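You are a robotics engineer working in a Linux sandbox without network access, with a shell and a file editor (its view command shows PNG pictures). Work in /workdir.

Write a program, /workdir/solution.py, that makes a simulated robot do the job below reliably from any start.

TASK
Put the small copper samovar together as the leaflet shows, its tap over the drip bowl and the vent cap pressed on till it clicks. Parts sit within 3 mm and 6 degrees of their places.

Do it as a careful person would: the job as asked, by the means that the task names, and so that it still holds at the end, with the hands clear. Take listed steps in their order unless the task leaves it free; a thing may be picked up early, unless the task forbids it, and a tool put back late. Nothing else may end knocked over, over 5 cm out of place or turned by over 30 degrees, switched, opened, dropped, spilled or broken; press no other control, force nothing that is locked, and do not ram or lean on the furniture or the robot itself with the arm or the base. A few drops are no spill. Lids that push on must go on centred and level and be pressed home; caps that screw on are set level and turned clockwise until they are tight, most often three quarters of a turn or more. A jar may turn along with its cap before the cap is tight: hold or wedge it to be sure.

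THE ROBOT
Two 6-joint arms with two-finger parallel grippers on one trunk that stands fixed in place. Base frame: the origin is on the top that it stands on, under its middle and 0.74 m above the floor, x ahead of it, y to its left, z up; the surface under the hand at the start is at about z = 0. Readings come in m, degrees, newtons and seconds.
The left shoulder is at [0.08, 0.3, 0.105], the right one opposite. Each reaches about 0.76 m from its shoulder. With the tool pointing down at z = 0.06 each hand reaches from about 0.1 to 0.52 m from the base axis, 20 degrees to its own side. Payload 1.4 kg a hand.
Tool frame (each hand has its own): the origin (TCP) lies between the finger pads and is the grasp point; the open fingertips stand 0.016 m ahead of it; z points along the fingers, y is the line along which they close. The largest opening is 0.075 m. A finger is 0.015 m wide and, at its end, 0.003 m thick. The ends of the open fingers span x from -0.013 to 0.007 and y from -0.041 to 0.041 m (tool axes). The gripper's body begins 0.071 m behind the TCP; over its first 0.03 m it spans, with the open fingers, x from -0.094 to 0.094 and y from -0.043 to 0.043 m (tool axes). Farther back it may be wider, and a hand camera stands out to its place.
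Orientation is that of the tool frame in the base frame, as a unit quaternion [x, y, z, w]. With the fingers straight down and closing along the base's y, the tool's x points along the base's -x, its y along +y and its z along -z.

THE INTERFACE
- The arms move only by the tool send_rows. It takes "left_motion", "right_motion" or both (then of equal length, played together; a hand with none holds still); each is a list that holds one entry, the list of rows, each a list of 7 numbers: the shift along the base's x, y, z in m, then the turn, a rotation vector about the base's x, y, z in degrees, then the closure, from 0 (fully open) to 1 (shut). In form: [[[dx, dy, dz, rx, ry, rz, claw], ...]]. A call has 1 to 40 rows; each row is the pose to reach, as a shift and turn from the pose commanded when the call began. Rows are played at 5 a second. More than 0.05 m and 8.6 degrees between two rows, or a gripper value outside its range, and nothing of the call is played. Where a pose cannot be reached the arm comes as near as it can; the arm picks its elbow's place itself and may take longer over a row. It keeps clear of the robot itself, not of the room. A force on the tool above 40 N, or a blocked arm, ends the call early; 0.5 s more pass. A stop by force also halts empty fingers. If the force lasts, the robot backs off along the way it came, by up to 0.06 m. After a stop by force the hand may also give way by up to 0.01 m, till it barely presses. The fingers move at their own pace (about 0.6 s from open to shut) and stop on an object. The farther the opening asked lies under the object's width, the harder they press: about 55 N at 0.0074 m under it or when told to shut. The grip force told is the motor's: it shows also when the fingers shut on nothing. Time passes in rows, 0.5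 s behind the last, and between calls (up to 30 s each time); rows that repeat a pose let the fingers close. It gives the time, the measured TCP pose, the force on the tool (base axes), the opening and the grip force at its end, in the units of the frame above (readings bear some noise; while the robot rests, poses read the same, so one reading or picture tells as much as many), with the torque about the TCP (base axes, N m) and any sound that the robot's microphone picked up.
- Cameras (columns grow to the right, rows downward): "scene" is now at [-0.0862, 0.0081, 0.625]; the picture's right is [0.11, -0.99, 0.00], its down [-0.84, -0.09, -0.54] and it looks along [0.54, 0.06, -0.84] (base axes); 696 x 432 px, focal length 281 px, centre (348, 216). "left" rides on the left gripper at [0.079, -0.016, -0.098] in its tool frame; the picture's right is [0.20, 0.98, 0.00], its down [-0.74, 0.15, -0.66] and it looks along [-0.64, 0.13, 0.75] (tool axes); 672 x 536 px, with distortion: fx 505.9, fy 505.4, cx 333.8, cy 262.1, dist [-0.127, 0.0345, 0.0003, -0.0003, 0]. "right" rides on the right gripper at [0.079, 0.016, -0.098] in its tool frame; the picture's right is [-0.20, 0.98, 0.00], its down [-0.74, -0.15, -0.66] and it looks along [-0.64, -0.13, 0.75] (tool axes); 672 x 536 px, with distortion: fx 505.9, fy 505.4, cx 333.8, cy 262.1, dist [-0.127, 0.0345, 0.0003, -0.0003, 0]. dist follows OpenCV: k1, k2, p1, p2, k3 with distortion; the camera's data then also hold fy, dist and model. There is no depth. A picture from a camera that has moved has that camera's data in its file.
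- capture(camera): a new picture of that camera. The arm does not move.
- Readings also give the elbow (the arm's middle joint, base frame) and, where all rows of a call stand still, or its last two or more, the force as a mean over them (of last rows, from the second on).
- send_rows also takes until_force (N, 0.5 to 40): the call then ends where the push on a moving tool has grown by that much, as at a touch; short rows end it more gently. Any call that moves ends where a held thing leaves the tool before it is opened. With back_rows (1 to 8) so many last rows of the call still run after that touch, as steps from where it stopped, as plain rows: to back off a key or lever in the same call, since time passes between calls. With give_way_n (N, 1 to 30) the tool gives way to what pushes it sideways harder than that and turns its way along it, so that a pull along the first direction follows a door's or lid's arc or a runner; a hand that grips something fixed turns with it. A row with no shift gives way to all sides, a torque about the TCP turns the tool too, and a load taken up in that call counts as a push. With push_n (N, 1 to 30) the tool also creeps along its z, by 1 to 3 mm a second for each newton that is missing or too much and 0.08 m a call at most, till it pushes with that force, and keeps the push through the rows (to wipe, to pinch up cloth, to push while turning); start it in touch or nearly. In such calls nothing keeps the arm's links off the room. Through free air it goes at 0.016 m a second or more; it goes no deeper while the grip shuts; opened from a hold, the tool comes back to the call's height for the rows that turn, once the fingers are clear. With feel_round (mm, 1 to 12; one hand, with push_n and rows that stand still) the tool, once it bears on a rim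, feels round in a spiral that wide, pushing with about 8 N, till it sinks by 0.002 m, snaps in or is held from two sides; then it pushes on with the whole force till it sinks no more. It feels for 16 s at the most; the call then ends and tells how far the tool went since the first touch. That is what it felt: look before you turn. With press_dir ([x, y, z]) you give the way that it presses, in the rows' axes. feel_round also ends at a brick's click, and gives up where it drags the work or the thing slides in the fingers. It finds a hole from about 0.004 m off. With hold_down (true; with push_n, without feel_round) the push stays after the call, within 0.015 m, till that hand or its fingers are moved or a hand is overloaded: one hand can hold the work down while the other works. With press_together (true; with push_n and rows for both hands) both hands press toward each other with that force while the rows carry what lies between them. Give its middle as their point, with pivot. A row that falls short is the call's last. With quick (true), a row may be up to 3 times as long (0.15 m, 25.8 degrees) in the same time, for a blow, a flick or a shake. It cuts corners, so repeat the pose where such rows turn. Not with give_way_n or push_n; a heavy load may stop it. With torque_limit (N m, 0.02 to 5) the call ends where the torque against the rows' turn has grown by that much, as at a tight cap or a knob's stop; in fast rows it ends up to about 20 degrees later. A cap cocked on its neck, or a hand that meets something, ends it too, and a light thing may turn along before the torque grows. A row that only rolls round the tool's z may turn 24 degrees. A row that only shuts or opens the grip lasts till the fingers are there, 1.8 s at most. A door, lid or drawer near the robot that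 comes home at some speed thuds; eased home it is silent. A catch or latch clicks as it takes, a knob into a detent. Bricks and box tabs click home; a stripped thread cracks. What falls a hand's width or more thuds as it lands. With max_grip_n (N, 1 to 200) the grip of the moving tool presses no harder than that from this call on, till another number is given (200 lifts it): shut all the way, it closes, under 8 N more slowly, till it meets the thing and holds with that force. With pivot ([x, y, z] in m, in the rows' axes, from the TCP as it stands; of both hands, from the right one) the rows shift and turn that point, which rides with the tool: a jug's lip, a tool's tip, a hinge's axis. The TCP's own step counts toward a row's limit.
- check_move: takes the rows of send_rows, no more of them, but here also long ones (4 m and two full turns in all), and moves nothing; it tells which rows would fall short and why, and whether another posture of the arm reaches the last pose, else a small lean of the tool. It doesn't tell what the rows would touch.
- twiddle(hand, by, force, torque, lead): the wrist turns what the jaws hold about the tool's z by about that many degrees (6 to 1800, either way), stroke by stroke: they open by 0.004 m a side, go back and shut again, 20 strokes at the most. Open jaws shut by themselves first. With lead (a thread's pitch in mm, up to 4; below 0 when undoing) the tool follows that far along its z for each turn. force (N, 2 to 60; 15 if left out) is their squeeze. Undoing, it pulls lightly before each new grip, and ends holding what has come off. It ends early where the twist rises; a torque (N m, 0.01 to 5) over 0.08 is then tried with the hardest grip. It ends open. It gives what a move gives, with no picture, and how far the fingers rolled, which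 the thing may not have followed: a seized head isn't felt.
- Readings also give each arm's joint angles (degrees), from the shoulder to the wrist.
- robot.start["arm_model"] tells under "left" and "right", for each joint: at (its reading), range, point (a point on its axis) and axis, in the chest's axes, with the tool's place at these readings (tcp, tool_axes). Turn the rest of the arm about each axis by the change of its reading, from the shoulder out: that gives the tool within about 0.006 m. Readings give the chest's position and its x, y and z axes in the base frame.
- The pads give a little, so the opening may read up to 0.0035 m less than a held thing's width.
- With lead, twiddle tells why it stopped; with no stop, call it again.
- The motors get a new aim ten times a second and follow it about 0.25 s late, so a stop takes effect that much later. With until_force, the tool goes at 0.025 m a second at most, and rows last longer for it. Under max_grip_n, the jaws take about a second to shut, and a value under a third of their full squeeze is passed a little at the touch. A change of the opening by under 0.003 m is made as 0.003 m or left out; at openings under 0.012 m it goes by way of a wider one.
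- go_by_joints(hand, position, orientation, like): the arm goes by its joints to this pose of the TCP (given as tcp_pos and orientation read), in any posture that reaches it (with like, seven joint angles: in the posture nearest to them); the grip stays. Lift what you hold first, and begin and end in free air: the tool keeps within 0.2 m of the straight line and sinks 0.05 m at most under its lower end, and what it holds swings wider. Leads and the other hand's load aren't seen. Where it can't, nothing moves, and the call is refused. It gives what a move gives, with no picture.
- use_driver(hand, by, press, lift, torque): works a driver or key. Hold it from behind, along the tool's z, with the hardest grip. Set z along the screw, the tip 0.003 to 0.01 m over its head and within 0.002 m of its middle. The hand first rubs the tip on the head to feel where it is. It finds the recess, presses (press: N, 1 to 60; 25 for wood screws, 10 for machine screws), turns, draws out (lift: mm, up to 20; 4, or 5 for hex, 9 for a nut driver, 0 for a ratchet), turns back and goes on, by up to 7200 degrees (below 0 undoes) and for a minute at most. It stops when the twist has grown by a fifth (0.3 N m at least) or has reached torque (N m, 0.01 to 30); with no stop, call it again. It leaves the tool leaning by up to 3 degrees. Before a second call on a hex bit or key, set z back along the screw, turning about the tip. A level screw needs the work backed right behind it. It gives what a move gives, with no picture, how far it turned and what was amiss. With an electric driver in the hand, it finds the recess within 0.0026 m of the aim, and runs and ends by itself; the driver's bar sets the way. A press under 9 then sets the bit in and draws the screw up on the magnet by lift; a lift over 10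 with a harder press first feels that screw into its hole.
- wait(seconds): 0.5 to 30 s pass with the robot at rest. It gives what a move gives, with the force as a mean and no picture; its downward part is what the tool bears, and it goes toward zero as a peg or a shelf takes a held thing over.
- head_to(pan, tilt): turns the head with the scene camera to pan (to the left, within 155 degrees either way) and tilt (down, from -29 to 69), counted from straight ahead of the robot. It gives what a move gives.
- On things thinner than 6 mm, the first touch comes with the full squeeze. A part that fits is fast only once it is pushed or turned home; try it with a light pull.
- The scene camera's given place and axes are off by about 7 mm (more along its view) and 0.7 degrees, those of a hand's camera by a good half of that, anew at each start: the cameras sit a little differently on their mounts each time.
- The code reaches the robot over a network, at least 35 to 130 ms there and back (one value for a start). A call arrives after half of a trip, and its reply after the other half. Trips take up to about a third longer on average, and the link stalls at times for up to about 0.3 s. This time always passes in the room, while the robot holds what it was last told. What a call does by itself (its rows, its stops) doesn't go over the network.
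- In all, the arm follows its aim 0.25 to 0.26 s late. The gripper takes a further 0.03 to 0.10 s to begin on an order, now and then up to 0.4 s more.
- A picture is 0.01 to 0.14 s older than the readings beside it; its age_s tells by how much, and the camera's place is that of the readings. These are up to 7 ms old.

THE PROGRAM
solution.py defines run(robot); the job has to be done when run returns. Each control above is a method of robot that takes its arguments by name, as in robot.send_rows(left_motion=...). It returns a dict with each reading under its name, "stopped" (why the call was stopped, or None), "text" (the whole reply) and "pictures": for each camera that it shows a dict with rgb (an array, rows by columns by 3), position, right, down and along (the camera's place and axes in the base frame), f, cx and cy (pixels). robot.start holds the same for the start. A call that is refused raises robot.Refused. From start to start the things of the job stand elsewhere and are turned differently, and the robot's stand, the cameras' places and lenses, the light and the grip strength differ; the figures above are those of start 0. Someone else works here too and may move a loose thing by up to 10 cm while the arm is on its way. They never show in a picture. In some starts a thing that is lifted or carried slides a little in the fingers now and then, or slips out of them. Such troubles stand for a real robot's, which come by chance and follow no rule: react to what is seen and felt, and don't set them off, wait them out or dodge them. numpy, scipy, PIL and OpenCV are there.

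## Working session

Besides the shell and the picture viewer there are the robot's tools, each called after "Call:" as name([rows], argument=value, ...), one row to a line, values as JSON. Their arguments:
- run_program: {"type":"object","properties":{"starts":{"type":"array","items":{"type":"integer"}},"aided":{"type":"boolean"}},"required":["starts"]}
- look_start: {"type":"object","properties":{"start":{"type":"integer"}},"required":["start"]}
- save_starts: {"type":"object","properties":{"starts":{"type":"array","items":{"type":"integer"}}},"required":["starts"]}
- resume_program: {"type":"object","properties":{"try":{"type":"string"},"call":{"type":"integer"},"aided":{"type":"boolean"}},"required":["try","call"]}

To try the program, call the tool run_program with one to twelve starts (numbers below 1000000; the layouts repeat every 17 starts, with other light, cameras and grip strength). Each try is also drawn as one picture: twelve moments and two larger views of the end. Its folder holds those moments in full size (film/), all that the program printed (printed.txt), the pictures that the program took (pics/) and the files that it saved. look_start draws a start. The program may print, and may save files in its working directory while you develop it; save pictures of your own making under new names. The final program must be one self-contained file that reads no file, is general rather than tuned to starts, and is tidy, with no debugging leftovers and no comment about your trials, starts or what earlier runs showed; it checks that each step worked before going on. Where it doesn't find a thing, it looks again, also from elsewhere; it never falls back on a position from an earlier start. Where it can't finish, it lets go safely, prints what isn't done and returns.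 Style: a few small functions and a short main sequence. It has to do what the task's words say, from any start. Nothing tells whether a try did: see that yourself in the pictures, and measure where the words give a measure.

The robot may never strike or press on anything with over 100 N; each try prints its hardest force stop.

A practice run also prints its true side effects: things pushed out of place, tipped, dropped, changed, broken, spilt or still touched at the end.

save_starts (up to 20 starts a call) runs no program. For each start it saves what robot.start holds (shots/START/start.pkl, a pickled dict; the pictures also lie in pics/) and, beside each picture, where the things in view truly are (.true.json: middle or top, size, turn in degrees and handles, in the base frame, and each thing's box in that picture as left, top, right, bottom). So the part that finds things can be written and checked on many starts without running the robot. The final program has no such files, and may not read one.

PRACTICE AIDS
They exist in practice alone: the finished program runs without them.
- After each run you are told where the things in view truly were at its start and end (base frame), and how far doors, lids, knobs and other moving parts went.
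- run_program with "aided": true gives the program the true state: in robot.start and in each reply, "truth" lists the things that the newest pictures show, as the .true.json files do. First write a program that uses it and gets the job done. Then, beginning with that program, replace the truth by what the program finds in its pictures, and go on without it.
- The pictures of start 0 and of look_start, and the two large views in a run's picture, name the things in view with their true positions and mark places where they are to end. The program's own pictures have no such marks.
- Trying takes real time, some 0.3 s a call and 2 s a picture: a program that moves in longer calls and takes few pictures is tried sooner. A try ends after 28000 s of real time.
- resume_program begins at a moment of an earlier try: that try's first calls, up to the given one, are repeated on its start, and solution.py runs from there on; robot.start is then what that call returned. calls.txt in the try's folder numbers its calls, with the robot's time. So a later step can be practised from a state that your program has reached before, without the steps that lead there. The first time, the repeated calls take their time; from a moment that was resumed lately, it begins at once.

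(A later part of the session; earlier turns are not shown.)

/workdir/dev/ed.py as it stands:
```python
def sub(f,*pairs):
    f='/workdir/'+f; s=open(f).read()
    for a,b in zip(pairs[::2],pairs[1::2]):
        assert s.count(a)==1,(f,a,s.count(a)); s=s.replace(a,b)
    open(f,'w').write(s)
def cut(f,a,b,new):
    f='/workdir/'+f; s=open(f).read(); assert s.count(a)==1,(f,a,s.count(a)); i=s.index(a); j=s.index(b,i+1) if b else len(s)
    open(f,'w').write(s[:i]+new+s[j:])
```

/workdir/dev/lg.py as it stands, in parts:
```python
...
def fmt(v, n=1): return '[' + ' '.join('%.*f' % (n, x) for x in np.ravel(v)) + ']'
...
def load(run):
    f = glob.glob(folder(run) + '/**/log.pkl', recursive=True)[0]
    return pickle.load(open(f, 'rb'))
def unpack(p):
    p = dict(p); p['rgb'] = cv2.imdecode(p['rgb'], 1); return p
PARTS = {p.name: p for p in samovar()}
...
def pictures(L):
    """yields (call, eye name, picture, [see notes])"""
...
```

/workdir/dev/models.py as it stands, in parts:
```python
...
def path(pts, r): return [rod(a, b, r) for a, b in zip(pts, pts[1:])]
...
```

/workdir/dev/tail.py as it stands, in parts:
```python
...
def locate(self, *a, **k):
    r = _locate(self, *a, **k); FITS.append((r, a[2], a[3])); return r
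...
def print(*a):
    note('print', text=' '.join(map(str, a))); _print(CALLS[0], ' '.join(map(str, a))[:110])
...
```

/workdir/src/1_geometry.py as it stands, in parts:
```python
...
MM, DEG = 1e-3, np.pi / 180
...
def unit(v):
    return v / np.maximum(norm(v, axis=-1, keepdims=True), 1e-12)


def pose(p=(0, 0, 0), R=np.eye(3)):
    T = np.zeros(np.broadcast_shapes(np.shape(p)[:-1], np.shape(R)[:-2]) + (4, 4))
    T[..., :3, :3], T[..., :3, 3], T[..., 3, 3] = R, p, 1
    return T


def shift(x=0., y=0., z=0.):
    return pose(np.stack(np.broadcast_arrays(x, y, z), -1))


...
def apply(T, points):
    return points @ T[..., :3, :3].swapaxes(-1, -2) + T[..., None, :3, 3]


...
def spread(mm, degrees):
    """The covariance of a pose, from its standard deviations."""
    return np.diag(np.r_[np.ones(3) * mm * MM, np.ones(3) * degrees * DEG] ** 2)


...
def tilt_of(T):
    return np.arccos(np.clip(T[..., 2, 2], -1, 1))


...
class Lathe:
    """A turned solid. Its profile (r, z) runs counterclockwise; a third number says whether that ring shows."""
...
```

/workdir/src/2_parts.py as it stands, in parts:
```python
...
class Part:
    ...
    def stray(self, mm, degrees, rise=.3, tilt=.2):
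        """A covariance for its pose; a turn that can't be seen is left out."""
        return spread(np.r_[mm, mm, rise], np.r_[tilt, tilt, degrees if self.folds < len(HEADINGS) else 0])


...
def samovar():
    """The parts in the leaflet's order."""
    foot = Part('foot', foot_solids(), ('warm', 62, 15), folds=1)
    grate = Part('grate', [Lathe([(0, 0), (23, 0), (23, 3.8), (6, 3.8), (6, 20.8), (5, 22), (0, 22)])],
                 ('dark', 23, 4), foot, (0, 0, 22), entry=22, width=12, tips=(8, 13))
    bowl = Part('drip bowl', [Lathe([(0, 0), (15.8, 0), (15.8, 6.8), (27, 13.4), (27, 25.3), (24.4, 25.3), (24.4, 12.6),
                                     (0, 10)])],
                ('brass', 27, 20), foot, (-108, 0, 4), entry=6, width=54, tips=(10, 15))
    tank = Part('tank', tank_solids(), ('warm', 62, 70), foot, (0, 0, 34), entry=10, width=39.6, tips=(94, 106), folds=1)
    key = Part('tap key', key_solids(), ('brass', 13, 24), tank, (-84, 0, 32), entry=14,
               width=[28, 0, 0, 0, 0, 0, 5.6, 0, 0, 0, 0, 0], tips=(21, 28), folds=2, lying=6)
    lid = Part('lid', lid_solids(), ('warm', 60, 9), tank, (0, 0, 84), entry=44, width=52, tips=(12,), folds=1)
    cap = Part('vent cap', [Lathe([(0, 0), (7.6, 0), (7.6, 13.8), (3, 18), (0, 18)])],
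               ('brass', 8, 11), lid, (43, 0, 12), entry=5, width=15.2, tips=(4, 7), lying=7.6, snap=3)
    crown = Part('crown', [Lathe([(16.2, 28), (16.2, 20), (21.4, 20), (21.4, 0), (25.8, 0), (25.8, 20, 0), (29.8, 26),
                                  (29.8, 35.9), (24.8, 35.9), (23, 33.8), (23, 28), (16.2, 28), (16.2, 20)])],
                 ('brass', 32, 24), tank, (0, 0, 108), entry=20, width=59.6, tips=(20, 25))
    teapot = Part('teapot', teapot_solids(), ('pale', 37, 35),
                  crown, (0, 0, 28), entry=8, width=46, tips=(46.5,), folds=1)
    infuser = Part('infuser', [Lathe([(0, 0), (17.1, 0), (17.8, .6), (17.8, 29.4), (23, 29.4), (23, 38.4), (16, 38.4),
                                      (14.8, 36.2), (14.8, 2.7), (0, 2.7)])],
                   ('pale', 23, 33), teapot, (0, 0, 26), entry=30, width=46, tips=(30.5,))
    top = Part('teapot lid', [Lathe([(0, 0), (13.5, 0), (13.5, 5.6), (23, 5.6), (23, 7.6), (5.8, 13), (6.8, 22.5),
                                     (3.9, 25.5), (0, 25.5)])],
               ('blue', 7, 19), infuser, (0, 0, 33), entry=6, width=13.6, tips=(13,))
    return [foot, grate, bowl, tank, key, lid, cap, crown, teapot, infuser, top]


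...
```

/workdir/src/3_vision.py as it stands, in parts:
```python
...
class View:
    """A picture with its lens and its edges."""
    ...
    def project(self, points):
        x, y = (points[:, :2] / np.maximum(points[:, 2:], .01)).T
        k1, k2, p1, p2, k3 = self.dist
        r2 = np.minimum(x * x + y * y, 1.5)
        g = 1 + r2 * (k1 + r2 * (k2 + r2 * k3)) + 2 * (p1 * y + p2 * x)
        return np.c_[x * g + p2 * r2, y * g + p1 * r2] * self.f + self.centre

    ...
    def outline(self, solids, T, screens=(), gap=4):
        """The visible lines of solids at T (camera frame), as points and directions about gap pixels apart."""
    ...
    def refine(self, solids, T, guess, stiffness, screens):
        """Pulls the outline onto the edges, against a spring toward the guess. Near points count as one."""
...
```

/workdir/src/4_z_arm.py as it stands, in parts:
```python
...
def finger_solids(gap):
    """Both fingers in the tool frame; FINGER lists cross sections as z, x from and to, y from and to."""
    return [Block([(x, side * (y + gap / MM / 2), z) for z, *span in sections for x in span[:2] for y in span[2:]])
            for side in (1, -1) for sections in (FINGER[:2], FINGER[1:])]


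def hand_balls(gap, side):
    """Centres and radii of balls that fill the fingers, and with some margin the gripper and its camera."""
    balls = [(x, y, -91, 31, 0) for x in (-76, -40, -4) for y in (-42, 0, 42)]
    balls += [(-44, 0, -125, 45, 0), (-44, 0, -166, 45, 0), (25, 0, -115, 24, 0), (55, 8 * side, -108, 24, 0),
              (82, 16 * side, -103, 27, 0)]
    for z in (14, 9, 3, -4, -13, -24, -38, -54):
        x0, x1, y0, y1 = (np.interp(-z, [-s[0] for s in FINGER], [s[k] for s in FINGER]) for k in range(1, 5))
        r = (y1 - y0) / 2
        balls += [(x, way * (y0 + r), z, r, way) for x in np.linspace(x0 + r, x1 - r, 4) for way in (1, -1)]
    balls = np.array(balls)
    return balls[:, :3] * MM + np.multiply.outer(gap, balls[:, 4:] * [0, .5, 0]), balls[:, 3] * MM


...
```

```bash
cd /workdir/dev; export OMP_NUM_THREADS=1; python3 lg.py 021_start35 all 146 176 | grep -E "tank|foot|^[0-9]+ [<>]|play" | cut -c1-175 | head -60
```

```text
146  see r tank HELD ok 0.61/0.61 inn [-0.4 0.1 -0.0] [-0 0 -0]  e-t [13.6 4.4 0.3] tilt 1/1 yaw 60/60
146 >put tank
147  play r tool [404.0 7.9 174.4] lag [-3.2 -2.9 -4.4] [-0.9 1.0 0.8] F [-5.8 -6.5 -9.7] open 39.3 load [407.2 9.5 65.7] tilt 1.3
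147 >line_up tank
148  see r tank HELD ok 0.14/0.55 inn [1.3 1.8 -5.7] [1 -1 -1] MOVED e-t [12.9 1.4 0.4] tilt 1/1 yaw -0/-7
148  see r foot  FAIL 0.00/0.00 inn [0.0 0.0 0.0] [0 -0 -0]  e-t [12.7 4.1 -0.1] tilt 0/0 yaw 0/0
149  play r tool [408.9 11.6 178.3] lag [-3.1 -2.8 -3.8] [-1.0 0.9 0.5] F [-6.8 -7.7 -10.7] open 39.3 load [412.4 13.9 63.7] tilt 0.0
150  see r tank HELD ok 0.55/0.56 inn [-0.0 0.0 -0.0] [-0 -0 -0]  e-t [13.0 0.9 0.5] tilt 0/0 yaw -0/-7
150  see r foot  FAIL 0.00/0.00 inn [0.0 -0.0 -0.0] [-0 -0 0]  e-t [12.7 4.1 -0.1] tilt 0/0 yaw 0/0
150 >inspect tank
152  play l tool [316.5 142.6 248.3] lag [1.4 3.6 -1.8] [0.6 -0.6 0.1] F [4.9 -0.4 2.8] open 49.6 
153  see l foot  ok 0.73/0.73 inn [0.1 -1.1 0.4] [-0 -0 -0]  e-t [12.8 3.9 -0.2] tilt 0/0 yaw 0/0
153  see l tank HELD ok 0.53/0.53 inn [-0.3 -0.2 -0.9] [0 0 -0]  e-t [12.6 0.8 -0.1] tilt 0/0 yaw -0/-7
155  play l tool [127.6 654.0 241.4] lag [0.4 -1.4 -0.2] [-0.7 -0.3 0.2] F [-1.8 -3.9 -4.3] open 49.6 
156  play r tool [407.1 8.5 167.7] lag [-5.0 -5.5 -7.8] [-1.8 1.8 0.1] F [1.5 2.1 -4.4] open 39.3 load [408.7 9.4 53.1] tilt 1.1
157  play r tool [411.7 14.7 171.3] lag [-4.0 -3.7 -4.3] [-1.2 1.0 0.2] F [-7.0 -7.7 -10.0] open 39.3 load [414.9 16.8 56.7] tilt 0.2
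158  play r tool [409.0 10.8 164.9] lag [-4.3 -4.3 -7.1] [-1.8 1.6 0.1] F [7.8 8.2 1.0] open 39.3 load [410.9 11.8 50.3] tilt 1.0
159  play r tool [409.0 11.4 164.7] lag [-5.7 -5.6 -7.3] [-1.7 1.6 0.3] F [-3.5 -4.3 -8.7] open 39.3 load [410.9 12.6 50.1] tilt 1.0
160  play r tool [411.2 13.2 166.7] lag [-5.0 -5.0 -5.3] [-1.4 1.2 0.2] F [-7.5 -6.7 -9.7] open 39.3 load [413.9 15.0 52.1] tilt 0.4
161  play r tool [410.5 12.8 166.5] lag [-4.1 -4.1 -5.5] [-1.5 1.4 0.2] F [4.8 5.5 -0.9] open 39.3 load [412.8 14.2 51.9] tilt 0.7
161 >lower tank
162  play r tool [409.9 12.5 159.8] lag [-4.5 -4.0 -7.2] [-1.7 1.6 0.3] F [7.3 6.5 -0.4] open 39.3 load [411.8 13.6 45.2] tilt 1.0
163  play r tool [410.4 11.8 156.4] lag [-4.3 -4.8 -5.6] [-1.7 1.6 0.1] F [6.1 7.3 2.1] open 39.3 load [412.3 13.0 41.8] tilt 1.0
164  play r tool [409.2 12.7 155.7] lag [-5.5 -4.3 -4.3] [-1.6 1.5 0.3] F [4.3 4.3 1.3] open 39.3 load [411.3 14.1 41.1] tilt 0.8
165  play r tool [409.7 11.8 155.5] lag [-5.7 -5.0 -2.5] [-1.5 1.4 0.2] F [4.1 5.8 4.8] open 39.3 load [412.0 13.3 40.9] tilt 0.7
165 <lower 0.0007090956984968436
165 >let_go right
166  play r tool [413.8 15.8 156.9] lag [-1.7 -1.0 -1.1] [-0.5 0.4 0.2] F [5.4 5.9 3.7] open 49.2 
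167  play r tool [386.6 -1.5 211.2] lag [1.2 1.4 -2.9] [0.3 -0.2 0.6] F [0.4 -1.8 -2.9] open 49.2 
167 >verify right
168  see r tank  ok 0.61/0.61 inn [-1.0 0.3 0.1] [-0 0 -2]  e-t [12.6 2.4 -0.0] tilt 0/0 yaw -2/-7
168 >inspect tank
169  play r tool [304.3 -31.5 199.1] lag [1.5 4.2 -2.6] [0.8 0.2 0.1] F [0.9 2.5 1.3] open 49.2 
170  see r foot  ok 0.76 inn [1.4 -1.8 0.5] [-0 -0 -0]  e-t [12.7 3.6 -0.2] tilt 0/0 yaw -0/0
170  see r tank  ok 0.48/0.52 inn [0.4 -0.7 -0.7] [-0 0 -2] MOVED e-t [13.2 2.7 -0.6] tilt 0/0 yaw -4/-7
170 >pick tap key
171  play r tool [169.2 99.4 92.4] lag [-0.8 -2.7 0.0] [-0.7 -0.1 -0.5] F [-1.2 -1.6 1.8] open 18.2 
173  play r tool [163.7 120.0 60.9] lag [0.4 -1.7 0.6] [-0.3 -0.7 0.0] F [0.7 -0.5 3.0] open 18.2 
175  play r tool [158.9 127.6 43.0] lag [1.0 -2.3 0.5] [-0.4 -0.8 0.5] F [0.7 -0.1 2.8] open 18.2 
176  play r tool [157.6 131.1 35.4] lag [1.9 -3.0 -0.3] [-0.3 -0.6 0.4] F [-0.1 -4.8 1.1] open 18.2 
```

```bash
cd /workdir/dev; export OMP_NUM_THREADS=1; python3 lg.py 021_start39 all 205 232 | grep -E "tank|cap|^[0-9]+ [<>]|play" | cut -c1-165 | head -50; cat near.py
```

```text
205  play r tool [391.8 4.9 151.9] lag [-1.7 -2.1 -2.0] [-0.8 0.6 0.5] F [3.0 4.4 4.0] open 52.4 load [397.8 8.2 124.8] tilt 0.6
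205 <lower 0.0006673713425139199
205 >let_go right
206  play r tool [392.1 5.4 151.3] lag [-1.4 -1.6 -2.5] [-0.5 0.5 0.2] F [2.9 4.0 2.3] open 62.6 
207  play r tool [357.3 -11.9 199.9] lag [0.9 2.4 -3.6] [0.2 -0.2 0.4] F [0.5 0.6 -2.5] open 62.6 
207 >verify right
208 >pick vent cap
209  play r tool [300.5 -114.9 80.3] lag [-2.0 -3.7 -0.8] [-0.7 0.1 -0.5] F [2.9 2.8 1.1] open 28.6 
210  see r tank  ok 0.41 inn [0.1 0.3 -0.2] [0 -0 -0]  e-t [-3.7 -1.7 -0.0] tilt 0/0 yaw -0/0
210  see r vent cap  ok 0.70/0.70 inn [-0.1 -1.3 0.8] [-0 -0 0]  e-t [-4.2 -1.2 -0.4] tilt 0/0
211  play r tool [316.7 -97.4 51.1] lag [-1.3 -3.3 1.4] [-0.4 0.2 -0.5] F [-1.0 -0.2 3.1] open 28.6 
212  see r tank  FAIL 0.35 inn [-0.1 0.3 -0.2] [0 0 -0]  e-t [-4.1 -0.9 -0.1] tilt 0/0 yaw -0/0
212  see r vent cap  ok 0.65/0.65 inn [-0.4 -0.3 0.3] [-0 0 0]  e-t [-4.1 -1.1 -0.4] tilt 0/0
213  play r tool [323.8 -90.1 30.7] lag [-0.7 -2.7 0.5] [-0.2 0.1 -0.1] F [0.1 -1.5 3.3] open 28.6 
214  play r tool [333.1 -87.8 28.1] lag [6.3 -2.6 4.1] [-0.2 -1.7 -1.1] F [-6.5 -8.6 6.5] open 28.6 
215  play r tool [328.6 -85.4 25.6] lag [8.9 -0.1 5.1] [0.3 -2.2 -1.0] F [3.7 -0.9 3.9] open 28.6 
216  play r tool [321.7 -87.3 21.6] lag [4.6 0.7 1.8] [0.2 -1.0 -0.4] F [5.3 2.9 -0.3] open 28.6 
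217  play r tool [320.6 -87.0 21.5] lag [3.5 1.0 1.7] [0.3 -0.8 -0.2] F [3.7 2.8 0.5] open 14.3 
217 >take right
218  play r tool [319.2 -87.7 72.4] lag [2.1 0.4 -1.8] [0.1 -0.4 -0.1] F [1.2 0.1 -3.2] open 14.3 load [326.3 -80.7 56.5] tilt 0.4
219  see r tank  FAIL 0.23 inn [-0.2 -0.1 0.1] [-0 0 0]  e-t [-3.8 0.4 -0.1] tilt 0/0 yaw 0/5
219  see r vent cap HELD ok 0.41/0.42 inn [-0.5 -0.4 0.7] [-2 1 0]  e-t [-3.7 -0.3 -0.8] tilt 2/1
219 >put vent cap
220  play r tool [424.7 7.9 178.1] lag [-3.6 -2.2 1.8] [0.7 -0.3 0.5] F [-0.7 -2.7 -0.5] open 14.3 load [435.2 8.2 163.0] tilt 0.7
220 >line_up vent cap
221  see r vent cap HELD ok 0.63/0.64 inn [0.7 0.4 -0.3] [-1 0 -0]  e-t [-4.6 -1.3 -0.2] tilt 1/1
222  play r tool [429.7 16.9 168.6] lag [-1.8 0.0 0.8] [0.8 -0.2 0.1] F [-6.5 -8.8 -5.4] open 14.3 load [440.3 17.1 153.4] tilt 0.1
223  see r vent cap HELD ok 0.55/0.56 inn [0.8 0.5 -0.3] [-1 0 -0]  e-t [-4.3 -0.7 -0.6] tilt 0/1
224  play r tool [426.9 12.8 159.3] lag [-2.7 -2.3 -3.8] [-0.5 0.6 -0.3] F [6.7 7.7 4.0] open 14.6 load [437.4 12.7 144.0] tilt 1.5
225  play r tool [430.6 18.1 163.4] lag [-0.3 0.1 0.5] [0.4 -0.3 -0.3] F [-7.1 -7.4 -5.5] open 14.3 load [441.3 18.2 148.2] tilt 0.5
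226  play r tool [428.4 15.4 157.4] lag [0.3 0.1 -1.7] [-0.3 0.1 -0.4] F [8.9 7.4 3.9] open 14.6 load [439.0 15.2 142.2] tilt 1.2
227  play r tool [428.5 16.4 158.7] lag [0.7 0.9 -0.4] [-0.1 -0.2 -0.2] F [-2.8 -4.8 -4.1] open 14.3 load [439.1 16.3 143.5] tilt 1.0
228  play r tool [428.2 15.8 158.3] lag [1.0 1.1 -0.8] [-0.1 -0.2 -0.2] F [8.3 8.4 5.2] open 14.6 load [438.9 15.7 143.1] tilt 1.0
228 >lower vent cap
229  play r tool [429.1 15.8 156.0] lag [2.1 1.2 1.9] [-0.1 -0.6 -0.3] F [7.0 6.9 6.7] open 14.6 load [439.9 15.7 140.9] tilt 1.1
230  play r tool [429.4 15.5 155.1] lag [3.2 0.9 5.6] [0.3 -1.1 -0.4] F [5.1 5.4 8.3] open 14.6 load [440.3 15.5 140.1] tilt 1.2
230 <lower 0.0036640212098055513
230 print {'text': 'Trying again: the vent cap met something on the way in.'}
231  play r tool [423.4 8.0 170.3] lag [1.7 0.5 -2.1] [-0.5 -0.7 -0.1] F [-1.7 -2.2 -3.8] open 14.3 load [433.9 8.1 155.0] tilt 0.5
231 >put vent cap
232  play r tool [447.2 -163.2 72.3] lag [-1.9 -0.1 -3.1] [-0.6 0.9 -0.6] F [-0.8 0.3 -2.8] open 14.3 load [457.3 -160.7 56.9] tilt 1.1
232 >line_up vent cap
"""near.py run calls: nearest scene points to the hand, in tool frame"""
from lg import *
L=load(sys.argv[1]); calls=[int(c) for c in sys.argv[2].split(',')]; poses={}
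for e in L:
    if e[0]!='note': continue
    if 'poses' in e[3]: poses=e[3]['poses']
    if e[2]=='play' and e[1] in calls:
        n=e[3]; c,r=hand_balls(n['opening'],-1 if n['arm']=='left' else 1); out=[]
        for name,T in poses.items():
            P=apply(inv(n['tool'])@T,PARTS[name].cloud); d=norm(P[:,None]-c,axis=-1)-r; i,j=np.unravel_index(d.argmin(),d.shape)
            if d.min()<.02: out.append('%s %.1f at tool %s (part %s)'%(name,d.min()/MM,fmt(P[i]/MM,0),fmt(PARTS[name].cloud[i]/MM,0)))
        print(e[1],'pitch %.0f'%(180-tilt_of(n['tool'])/DEG),*out)
```

```bash
cd /workdir/dev; export OMP_NUM_THREADS=1; sed -i 's/d.min()<.02/d.min()<.03/' near.py; python3 near.py 021_start39 211,213,214,215,216,217 | cut -c1-330; echo; python3 near.py 019_start31 215,216,217,218,219 | cut -c1-330; ls ../runs/021_start39/ ../runs/021_start39/film | head -30; python3 lg.py 021_start34 all 300 318 | grep -E "teapot  |teapot HELD|^[0-9]+ [<>]|play" | cut -c1-165 | head -30
```

```text
211 pitch 30 vent cap 21.6 at tool [2 5 34] (part [-6 0 15])
213 pitch 30 tank 11.6 at tool [-88 -26 -53] (part [-19 -83 81]) tap key 26.2 at tool [-85 72 -43] (part [3 11 39]) lid 15.1 at tool [-105 9 -57] (part [-34 -49 8]) vent cap 6.9 at tool [-3 8 15] (part [-5 6 14])
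214 pitch 32 tank 8.6 at tool [-84 -23 -57] (part [-19 -83 81]) tap key 22.0 at tool [-84 71 -48] (part [-3 11 39]) lid 8.7 at tool [-101 35 -61] (part [-50 -33 8]) vent cap 1.6 at tool [4 13 9] (part [-5 6 13]) teapot lid 25.6 at tool [96 -13 -62] (part [-4 1 25])
215 pitch 32 tank 7.1 at tool [-87 -28 -57] (part [-19 -83 81]) tap key 19.5 at tool [-84 70 -50] (part [3 11 39]) lid 10.8 at tool [-104 7 -61] (part [-34 -49 8]) vent cap 6.3 at tool [5 8 14] (part [-5 6 6]) teapot lid 25.8 at tool [93 -18 -64] (part [-4 1 25])
216 pitch 31 tank 6.7 at tool [-91 -32 -58] (part [-19 -84 79]) tap key 19.1 at tool [-90 67 -50] (part [3 11 39]) lid 13.9 at tool [-110 7 -63] (part [-36 -48 8]) vent cap 3.6 at tool [-7 -11 8] (part [6 -5 13]) teapot lid 27.3 at tool [86 -20 -63] (part [-4 1 25])
217 pitch 31 tank 6.6 at tool [-92 -33 -58] (part [-19 -84 79]) tap key 19.2 at tool [-91 67 -50] (part [3 11 39]) lid 14.1 at tool [-111 6 -63] (part [-36 -48 8]) vent cap -1.0 at tool [-2 -9 4] (part [-1 -8 14]) teapot lid 27.9 at tool [86 -21 -63] (part [-4 1 25])

215 pitch 40 foot 27.8 at tool [-15 -25 39] (part [-27 56 3]) tank 5.7 at tool [-77 -0 -54] (part [-19 83 81]) lid 8.3 at tool [-93 -44 -56] (part [-42 43 8]) vent cap 6.7 at tool [-3 -8 17] (part [-5 -6 14])
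216 pitch 39 foot 22.1 at tool [-17 -23 32] (part [-27 56 3]) tank -2.5 at tool [-78 0 -63] (part [-19 83 81]) lid 2.0 at tool [-95 -43 -64] (part [-42 43 8]) vent cap 5.2 at tool [-2 9 14] (part [6 5 8])
217 pitch 39 foot 20.4 at tool [-15 -24 31] (part [-27 56 3]) tank -3.3 at tool [-76 0 -63] (part [-19 83 81]) lid 0.2 at tool [-93 -44 -65] (part [-42 43 8]) vent cap 5.4 at tool [-3 9 9] (part [6 5 14])
218 pitch 39 foot 20.1 at tool [-15 -22 31] (part [-25 57 3]) tank -3.5 at tool [-75 -1 -64] (part [-19 83 81]) lid -0.4 at tool [-92 -42 -65] (part [-40 45 8]) vent cap 6.3 at tool [2 -8 13] (part [-5 -6 8])
219 pitch 40 foot 22.0 at tool [-15 -19 32] (part [-20 59 3]) tank -4.0 at tool [-74 -2 -64] (part [-19 83 81]) lid -1.6 at tool [-91 -43 -66] (part [-40 45 8]) vent cap -1.0 at tool [-3 -9 9] (part [-3 -7 14])
../runs/021_start39/:
calls.txt
film
film.png
log.pkl
pics
printed.txt
solution.py

../runs/021_start39/film:
00_0s.png
01_21s.png
02_64s.png
03_90s.png
04_129s.png
05_163s.png
06_222s.png
07_288s.png
08_395s.png
09_488s.png
10_640s.png
11_706s.png
300  play r tool [391.6 105.3 258.9] lag [4.4 -4.9 -1.1] [0.4 -0.0 -1.1] F [-7.1 -7.6 -8.5] open 45.6 load [394.9 111.6 198.3] tilt 0.5
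301  see r teapot HELD ok 0.43/0.43 inn [-0.0 -0.1 0.0] [-0 0 -0]  e-t [-4.1 1.2 -0.1] tilt 0/0 yaw 0/-8
302  play r tool [389.1 101.8 245.6] lag [2.2 -8.2 -6.7] [-0.5 0.8 -0.9] F [7.3 7.9 6.2] open 45.6 load [391.5 106.8 184.8] tilt 1.1
303  play r tool [393.2 110.0 250.9] lag [3.2 -4.3 -1.5] [0.5 -0.0 -0.7] F [-6.7 -7.8 -7.6] open 45.6 load [396.5 115.9 190.2] tilt 0.2
304  play r tool [390.9 104.0 243.4] lag [2.8 -5.2 -5.3] [-0.2 0.4 -0.9] F [6.6 8.1 5.8] open 45.6 load [393.8 109.2 182.6] tilt 0.6
305  play r tool [391.9 105.4 247.4] lag [3.0 -5.5 -1.3] [0.1 -0.0 -0.9] F [-6.0 -7.0 -7.5] open 45.6 load [395.2 111.0 186.7] tilt 0.1
306  play r tool [391.9 105.4 247.5] lag [3.5 -5.5 -1.1] [0.1 -0.0 -0.9] F [-6.0 -6.7 -7.3] open 45.6 load [395.2 111.0 186.8] tilt 0.1
307  play r tool [390.9 104.7 244.0] lag [3.1 -6.1 -4.3] [-0.3 0.4 -0.8] F [-1.8 -1.9 -3.0] open 45.6 load [393.8 109.8 183.2] tilt 0.6
307 >lower teapot
308  play r tool [390.9 105.1 238.5] lag [2.5 -6.4 -4.7] [-0.6 0.5 -0.9] F [6.3 7.5 4.8] open 45.6 load [393.6 109.9 177.7] tilt 1.0
309  play r tool [391.6 105.6 238.1] lag [2.7 -6.4 -3.0] [-0.4 0.4 -0.8] F [5.3 6.8 5.5] open 45.6 load [394.4 110.6 177.3] tilt 0.8
310  play r tool [392.6 105.6 237.6] lag [3.7 -6.7 -1.5] [-0.0 0.1 -1.0] F [5.3 6.4 6.9] open 45.6 load [395.9 111.0 176.8] tilt 0.3
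311  play r tool [391.9 106.4 237.1] lag [3.7 -5.7 -0.1] [0.3 -0.1 -0.8] F [1.8 1.1 2.3] open 45.6 load [395.3 112.2 176.4] tilt 0.1
311 <lower 0.0008422341599545469
311 >let_go right
312  play r tool [391.9 106.5 237.1] lag [3.7 -5.7 -0.1] [0.1 -0.1 -0.9] F [-0.1 -0.8 0.3] open 55.7 
313  play r tool [369.6 67.7 278.4] lag [6.1 -2.2 -1.5] [0.4 -0.4 -1.4] F [0.1 1.1 -2.3] open 55.7 
313 >verify right
314  see r teapot  ok 0.47/0.47 inn [1.9 -0.3 1.0] [0 0 0]  e-t [-2.4 0.3 -0.4] tilt 0/0 yaw 1/-8
314 >inspect teapot
315  play r tool [329.0 17.7 272.6] lag [5.7 -3.1 -0.6] [0.7 -0.6 -0.1] F [5.1 5.2 4.6] open 55.7 
316  see r teapot  ok 0.53/0.62 inn [-0.7 1.1 -0.4] [0 -0 -9] MOVED e-t [-3.2 1.4 -0.8] tilt 0/0 yaw -8/-8
316 >pick teapot
318  play r tool [120.4 -661.8 240.2] lag [5.0 -6.7 0.3] [-0.9 -0.1 -0.2] F [0.8 -4.8 3.8] open 55.7 
```

```bash
cd /workdir/dev; export OMP_NUM_THREADS=1; cat > hv.py <<'E'
"""hv.py: the other hand in a hand camera's picture, with the hand's model"""
from lg import *
cands=[]
for d in sorted(glob.glob('/workdir/runs/02[01]_*')+glob.glob('/workdir/runs/019_*')):
    L=load(d); tools={}; pic={}
    for e in L:
        if e[0]=='call' and e[2]=='capture': pic={c:(e[1],p) for c,p in e[4]['pictures'].items()}
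        if e[0]!='note': continue
        n=e[3]
        if e[2]=='play': tools[n['arm']]=(n['tool'],n['opening'])
        if e[2]=='see' and n['eye'] in pic and n['eye']!='scene':
            o='left' if n['eye']=='right' else 'right'; call,p=pic.pop(n['eye'])
            if o not in tools: continue
            T=inv(n['camera'])@tools[o][0]; c=apply(T,np.array([[-.09,0,-.06],[0,0,0],[-.05,0,-.1]]))
            if (c[:,2]>.08).all() and (abs(c[:,0]/c[:,2])<.55).all() and (abs(c[:,1]/c[:,2])<.5).all() and c[0,2]<.4:
                e_=inv(T)[:3,3]-[-.06,0,-.05]; cands.append((abs(unit(e_)[1]),d,call,p,T,tools[o][1],o,unit(e_)))
cands.sort(key=lambda c:-c[0]); ims=[]
for s,d,call,p,T,gap,o,e_ in cands[:4]:
    print(d,call,fmt(e_,2),gap); pic=unpack(p); v=View(pic); im=(255*(pic['rgb'][...,::-1]/255)**.55).astype(np.uint8).copy()
    for s_ in finger_solids(gap):
        pts,_=v.outline([s_],T)
        for u in v.project(apply(T,pts)): cv2.circle(im,(int(u[0]),int(u[1])),1,(0,255,0),-1)
    side=np.sign(e_[1])
    for x in range(-100,1,20):
        for z in (-50,-70,-90):
            u=v.project(apply(T,np.array([x,side*(gap/MM/2+15),z])*MM))[0]; cv2.circle(im,(int(u[0]),int(u[1])),2,(0,0,255) if x==-100 else (0,255,255),-1)
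    ims.append(im[::-1,::-1])
while len(ims)<4: ims.append(0*ims[0])
cv2.imwrite('/tmp/a.png',np.vstack([np.hstack(ims[:2]),np.hstack(ims[2:])]))
E
python3 hv.py
```

```text
/workdir/runs/021_start35 542 [-0.07 0.97 -0.22] 0.0386
/workdir/runs/021_start36 119 [0.15 -0.96 -0.22] 0.0398
/workdir/runs/021_start33 148 [0.10 -0.96 -0.25] 0.0384
/workdir/runs/019_start33 152 [0.11 -0.96 -0.26] 0.0384
```

View /tmp/a.png

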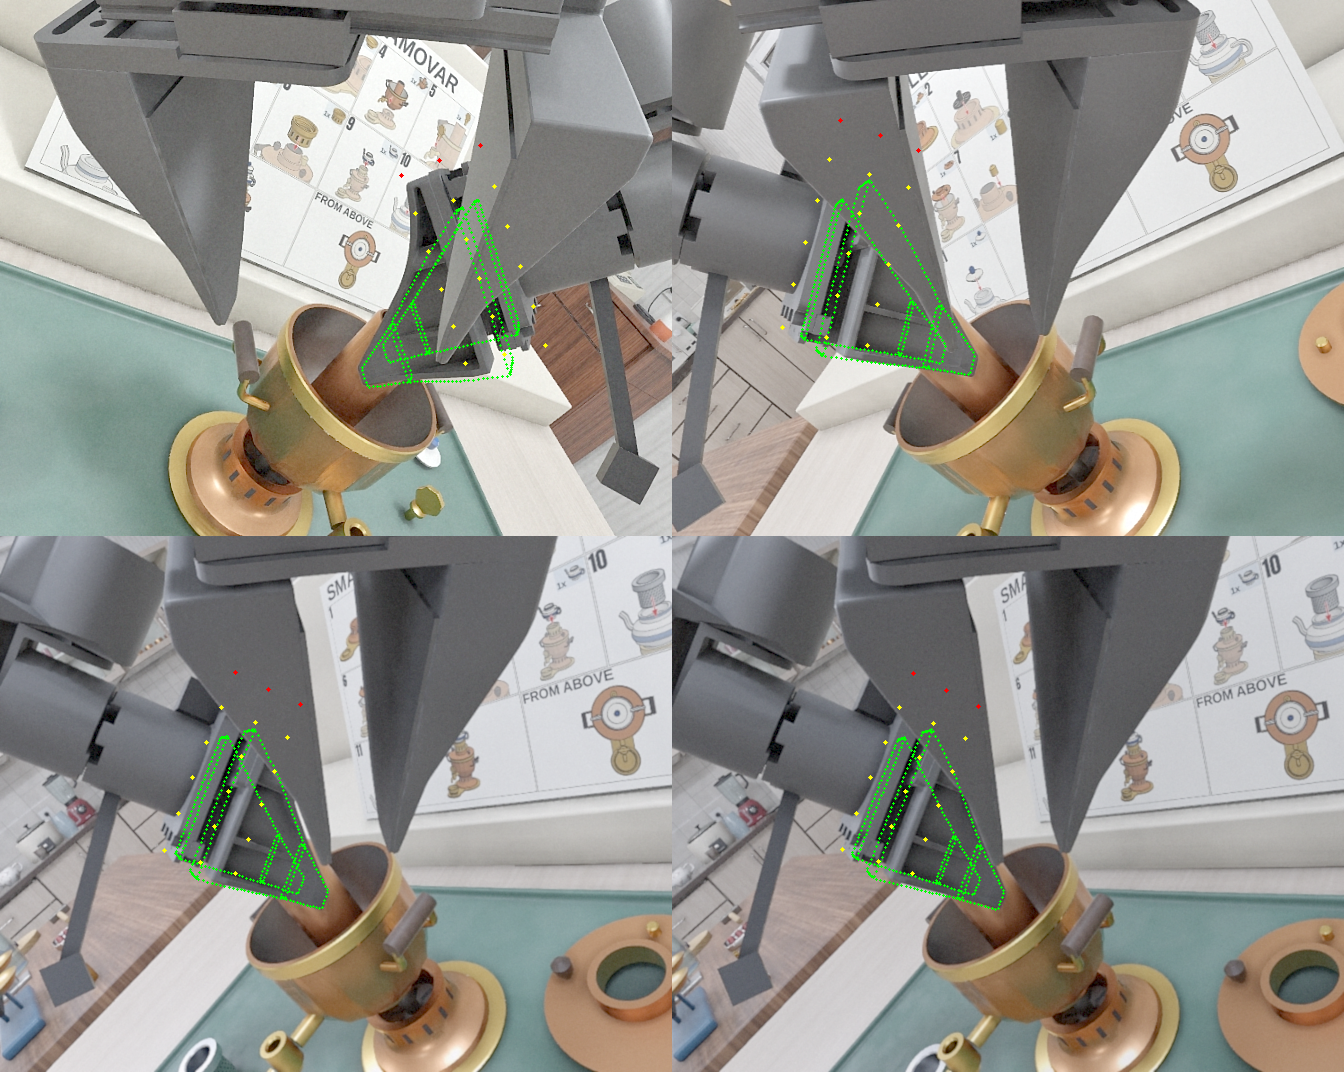

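```bash
cd /workdir/dev; export OMP_NUM_THREADS=1; cat > /tmp/t.py <<'E'
import sys; sys.path.insert(0,'/workdir/dev')
from lg import *
ims=[]
def crop(im,v,T,gap,pts):
    c=v.project(apply(T,np.array([[-.045,0,-.05]])))[0]; r=v.f[0]*.085/apply(T,np.array([[-.045,0,-.05]]))[0,2]; k=330/r
    M=np.array([[k,0,330-k*c[0]],[0,k,330-k*c[1]]]); out=cv2.warpAffine(im,M,(660,660),flags=cv2.INTER_CUBIC)
    for P,col in pts:
        for u in v.project(apply(T,P))@M[:,:2].T+M[:,2]: cv2.circle(out,(int(u[0]),int(u[1])),2,col,-1)
    return out
d='021_start35'; L=load(d); tools={}
for e in L:
    if e[0]=='call' and e[2]=='capture': pic=e[4]['pictures']
    if e[0]!='note': continue
    n=e[3]
    if e[2]=='play': tools[n['arm']]=(n['tool'],n['opening'])
    if e[2]=='see' and e[1] in (542,153) and n['eye'] in pic:
        p=unpack(pic.pop(n['eye'])); v=View(p); tool,gap=tools['right' if n['eye']=='left' else 'left']; T=inv(n['camera'])@tool
        im=(255*(p['rgb'][...,::-1]/255)**.5).astype(np.uint8).copy(); side=np.sign(inv(T)[1,3]); print(e[1],n['eye'],fmt(inv(T)[:3,3]/MM,0))
        g=lambda y:np.array([(x,y,z) for x in range(-100,1,10) for z in (-40,-50,-60,-70)])*MM
        ims.append(crop(im,v,T,gap,[(g(-side*(gap/MM/2+10)),(0,255,255))])[::-1,::-1])
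cv2.imwrite('/tmp/a.png',np.hstack(ims))
E
python3 /tmp/t.py
```

```text
153 left [-15 275 -144]
542 left [-81 280 -113]
```

View /tmp/a.png

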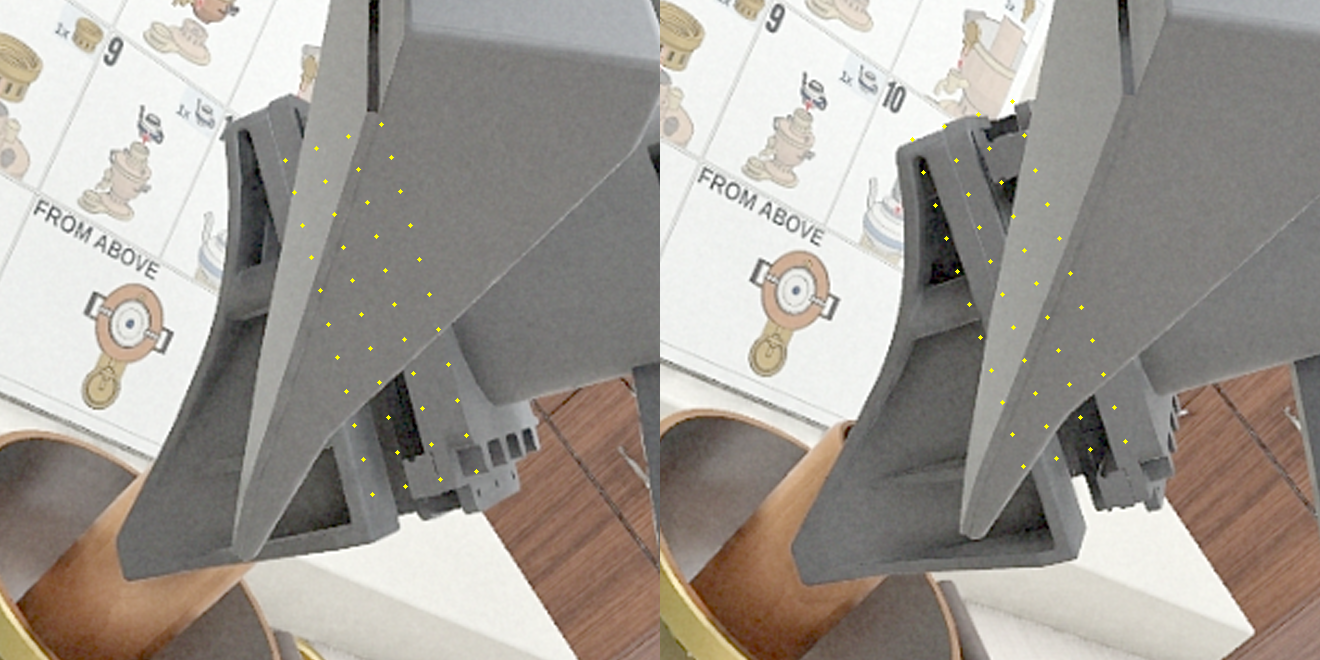

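```bash
cd /workdir/dev; export OMP_NUM_THREADS=1; sed -i 's/g(-side\*(gap\/MM\/2+10))/g(side*(gap\/MM\/2+18))/; s/for z in (-40,-50,-60,-70)/for z in (-20,-30,-40,-50,-60,-70)/; s/in (542,153)/in (542,153,541)/' /tmp/t.py; python3 /tmp/t.py; python3 - <<'E'
import cv2; im=cv2.imread('/tmp/a.png'); cv2.imwrite('/tmp/a.png',im[:,660:])
E
```

```text
153 left [-15 275 -144]
542 left [-81 280 -113]
```

View /tmp/a.png

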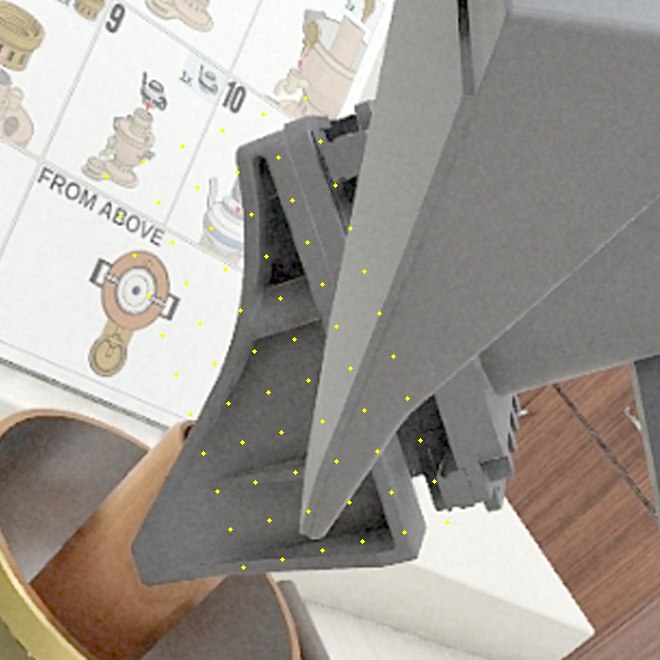

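```bash
cd /workdir/dev; export OMP_NUM_THREADS=1; python3 - <<'E'
from ed import *
sub('src/4_z_arm.py',"""    for z in (14, 9, 3, -4, -13, -24, -38, -54):
""","""    for x, z, r in ((-26, -22, 7), (-38, -34, 11), (-50, -44, 11), (-63, -53, 12), (-82, -62, 17)):
        balls += [(x, way * r, z, r, way) for way in (1, -1)]
    for z in (14, 9, 3, -4, -13, -24, -38, -54):
""")
sub('src/2_parts.py',"Lathe([(0, 0), (7.6, 0), (7.6, 13.8), (3, 18), (0, 18)])","Lathe([(0, 9), (4.5, 9), (4.5, 0), (7.6, 0), (7.6, 13.8), (3, 18), (0, 18)])")
E
cat > d7.py <<'E'
"""upright against lying on logged pictures"""
from lg import *
import time
for d in sorted(sum([glob.glob('/workdir/runs/%s*'%a) for a in sys.argv[1:]],[])):
    L=load(d); out={}
    for c,eye,p,notes in pictures(L):
        for n in notes:
            part=PARTS[n['part']]
            if not part.lying or n['held'] or n['seated'] or eye=='scene' or not n['truth'] or len(out.get(part.name,[]))>=7: continue
            if n['fit'][0]<.15: continue
            v=View(unpack(p)); mid=apply(n['where'],part.middle)[0]
            guess=n['guess'] if n['moved']=='MAKEOUT' else inv(n['camera'])@pose(mid-part.middle if tilt_of(n['where'])<.5 else mid*[1,1,0]+[0,0,mid[2]-part.lying])@shift(.003,-.002,.001)
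            S=n['S'] if n['moved']=='MAKEOUT' else part.stray(6,3,3,2)+spread(1,.5)
            screens=[(PARTS[s].solids if s!='hand' else finger_solids(n['opening']),T) for s,T in n['screens']]
            up=part.rests[:-24]
            a=v.locate(part.solids,part.middle,guess,S,screens,up,tries=8); b=v.locate(part.solids,part.middle,guess,S,screens,part.sides,tries=8)
            if tilt_of(b.turn)<1: b=b._replace(score=0,merit=-99)
            out.setdefault(part.name,[]).append('%.2f/%.2f(%+.0f)%s'%(a.score,b.score,np.clip(b.merit-a.merit,-99,99),'L'*(n['truth']['tilt']>45)))
    for k,o in out.items(): print(d.split('/')[-1][4:],k[-3:],*o,flush=True)
E
(python3 d7.py 021_start33 021_start36 021_start34 021_start35 > /tmp/p1 & python3 d7.py 019_start33 021_start38 021_start39 020 019_start25 > /tmp/p2; wait); cat /tmp/p1 /tmp/p2
```

```text
start33 key 0.60/0.00(-99) 0.60/0.00(-99) 0.57/0.00(-99) 0.57/0.00(-99) 0.62/0.00(-99) 0.54/0.00(-99) 0.57/0.17(-29)
start33 cap 0.25/0.41(+5)L 0.27/0.45(+10)L 0.27/0.44(+10)L 0.24/0.46(+10)L 0.25/0.39(+7)L 0.23/0.43(+9)L 0.46/0.37(-0)L
start34 key 0.47/0.00(-99) 0.47/0.00(-99) 0.54/0.00(-99) 0.45/0.23(-16) 0.46/0.00(-99) 0.49/0.00(-99) 0.58/0.00(-99)
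start34 cap 0.67/0.00(-99) 0.68/0.00(-99) 0.68/0.00(-99) 0.67/0.49(-10) 0.69/0.45(-15) 0.68/0.50(-14) 0.74/0.00(-99)
start35 cap 0.56/0.43(-5) 0.57/0.00(-99) 0.62/0.00(-99) 0.60/0.50(-3) 0.77/0.00(-99) 0.69/0.00(-99) 0.66/0.00(-99)
start35 key 0.45/0.24(-11) 0.46/0.00(-99) 0.52/0.00(-99) 0.46/0.00(-99) 0.57/0.00(-99) 0.51/0.00(-99) 0.55/0.29(-23)
start36 key 0.53/0.24(-17) 0.51/0.23(-17) 0.56/0.00(-99) 0.61/0.22(-31) 0.67/0.34(-29) 0.61/0.22(-30) 0.58/0.00(-99)
start36 cap 0.54/0.00(-99) 0.58/0.00(-99) 0.57/0.00(-99) 0.62/0.00(-99) 0.75/0.00(-99) 0.77/0.00(-99) 0.67/0.00(-99)
start25 key 0.20/0.17(-6) 0.21/0.14(-6) 0.18/0.22(+6) 0.18/0.00(-89) 0.49/0.20(-23) 0.49/0.00(-99) 0.53/0.21(-22)
start25 cap 0.34/0.00(-99) 0.71/0.35(-23) 0.71/0.33(-24) 0.57/0.00(-99) 0.70/0.00(-99) 0.68/0.00(-99) 0.67/0.00(-99)
start33 key 0.60/0.00(-99) 0.59/0.00(-99) 0.61/0.00(-99) 0.53/0.00(-99) 0.65/0.00(-99) 0.53/0.00(-99) 0.58/0.16(-31)
start33 cap 0.28/0.42(+4)L 0.30/0.43(+8)L 0.30/0.58(+16)L 0.30/0.56(+16)L 0.26/0.44(+10)L 0.31/0.46(+7)L 0.31/0.43(+6)L
start31 cap 0.66/0.54(-7) 0.66/0.00(-99) 0.63/0.00(-99) 0.69/0.00(-99) 0.71/0.00(-99) 0.70/0.00(-99) 0.53/0.00(-99)
start31 key 0.65/0.00(-99) 0.66/0.00(-99) 0.57/0.19(-30) 0.49/0.00(-99) 0.69/0.26(-31) 0.56/0.00(-99) 0.58/0.00(-99)
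start38 key 0.25/0.28(-1) 0.51/0.25(-20) 0.51/0.26(-19) 0.28/0.00(-98) 0.46/0.22(-12) 0.38/0.26(-9) 0.59/0.19(-33)
start38 cap 0.70/0.59(-7) 0.70/0.00(-99) 0.75/0.00(-99) 0.70/0.00(-99)
start39 key 0.18/0.21(+2) 0.12/0.23(+9) 0.16/0.25(+6) 0.38/0.36(-1) 0.22/0.14(-6) 0.21/0.23(+4) 0.24/0.16(-3)
start39 cap 0.36/0.00(-99) 0.70/0.00(-99) 0.70/0.00(-99) 0.76/0.00(-99) 0.75/0.46(-21) 0.70/0.00(-99) 0.62/0.00(-99)
```

```bash
cd /workdir/dev; export OMP_NUM_THREADS=1; cat > /tmp/t.py <<'E'
import sys; sys.path.insert(0,'/workdir/dev')
from lg import *
data=[]
for d in ('019_start33','021_start33'):
    for c,eye,p,notes in pictures(load(d)):
        for n in notes:
            if n['part']=='vent cap' and n['ok'] and eye!='scene' and n['moved']!='MAKEOUT':
                data.append((View(unpack(p)),n['fit'][2],[(PARTS[s].solids if s!='hand' else finger_solids(n['opening']),T) for s,T in n['screens']])); print(d,c,'%.2f'%n['fit'][0],end=' ')
print()
rest=[(7.6,0),(7.6,13.8),(3,18),(0,18)]
for name,pr in dict(none=[(0,0)],h45=[(0,9),(4.5,9),(4.5,0)],h45n=[(0,9),(4.5,9,0),(4.5,0)],h40n=[(0,9),(4,9,0),(4,0)],h50n=[(0,9),(5,9,0),(5,0)],
    c1=[(0,9),(4.1,9,0),(4.1,1,1),(5.1,0,0)],c2=[(0,9),(4.1,9,0),(4.1,1.5,1),(5.6,0,0)],c3=[(0,9),(4.3,9,0),(4.3,1.5,1),(5.6,0,0)],c4=[(0,9),(4.1,9,0),(4.1,1.5,1),(5.6,0,1)],c5=[(0,9),(3.9,9,0),(3.9,1.2,1),(5.3,0,0)]).items():
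    s=[Lathe(pr+rest)]; sc=[v.refine(s,T,T,inv(spread(1.5,np.r_[4,4,.1])),scr).score for v,T,scr in data]
    print(name,'%.3f'%np.mean(sc),fmt(sc,2))
E
python3 /tmp/t.py
```

```text
019_start33 49 0.65 019_start33 51 0.47 019_start33 67 0.50 019_start33 69 0.48 019_start33 84 0.47 019_start33 163 0.47 019_start33 197 0.44 019_start33 204 0.49 021_start33 46 0.46 021_start33 65 0.48 021_start33 67 0.43 021_start33 79 0.40 021_start33 94 0.41 021_start33 120 0.47 021_start33 122 0.43 021_start33 158 0.49 021_start33 172 0.52 021_start33 190 0.43 021_start33 198 0.44 
none 0.485 [0.65 0.48 0.50 0.47 0.49 0.53 0.47 0.50 0.45 0.52 0.46 0.46 0.40 0.49 0.43 0.51 0.53 0.45 0.44]
h45 0.450 [0.62 0.47 0.46 0.43 0.39 0.53 0.43 0.43 0.46 0.45 0.42 0.43 0.35 0.47 0.34 0.55 0.53 0.43 0.39]
h45n 0.461 [0.62 0.47 0.47 0.45 0.40 0.52 0.44 0.45 0.46 0.47 0.44 0.43 0.38 0.49 0.36 0.54 0.54 0.44 0.41]
h40n 0.472 [0.64 0.53 0.48 0.47 0.41 0.56 0.44 0.45 0.47 0.47 0.44 0.44 0.34 0.50 0.38 0.58 0.53 0.43 0.41]
h50n 0.452 [0.60 0.46 0.45 0.43 0.40 0.51 0.44 0.46 0.44 0.43 0.39 0.44 0.39 0.47 0.37 0.52 0.52 0.44 0.44]
c1 0.506 [0.68 0.55 0.53 0.50 0.47 0.60 0.46 0.48 0.44 0.51 0.49 0.51 0.37 0.55 0.40 0.60 0.59 0.44 0.44]
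c2 0.509 [0.64 0.54 0.53 0.51 0.53 0.63 0.47 0.51 0.42 0.52 0.51 0.51 0.32 0.54 0.41 0.62 0.55 0.45 0.46]
c3 0.512 [0.63 0.54 0.53 0.51 0.52 0.63 0.48 0.51 0.43 0.51 0.51 0.50 0.32 0.54 0.41 0.63 0.58 0.46 0.48]
c4 0.461 [0.56 0.49 0.48 0.45 0.48 0.56 0.42 0.45 0.40 0.47 0.45 0.46 0.30 0.47 0.38 0.56 0.53 0.42 0.43]
c5 0.502 [0.67 0.55 0.53 0.50 0.49 0.61 0.45 0.48 0.44 0.53 0.50 0.50 0.33 0.53 0.40 0.60 0.57 0.44 0.44]
```

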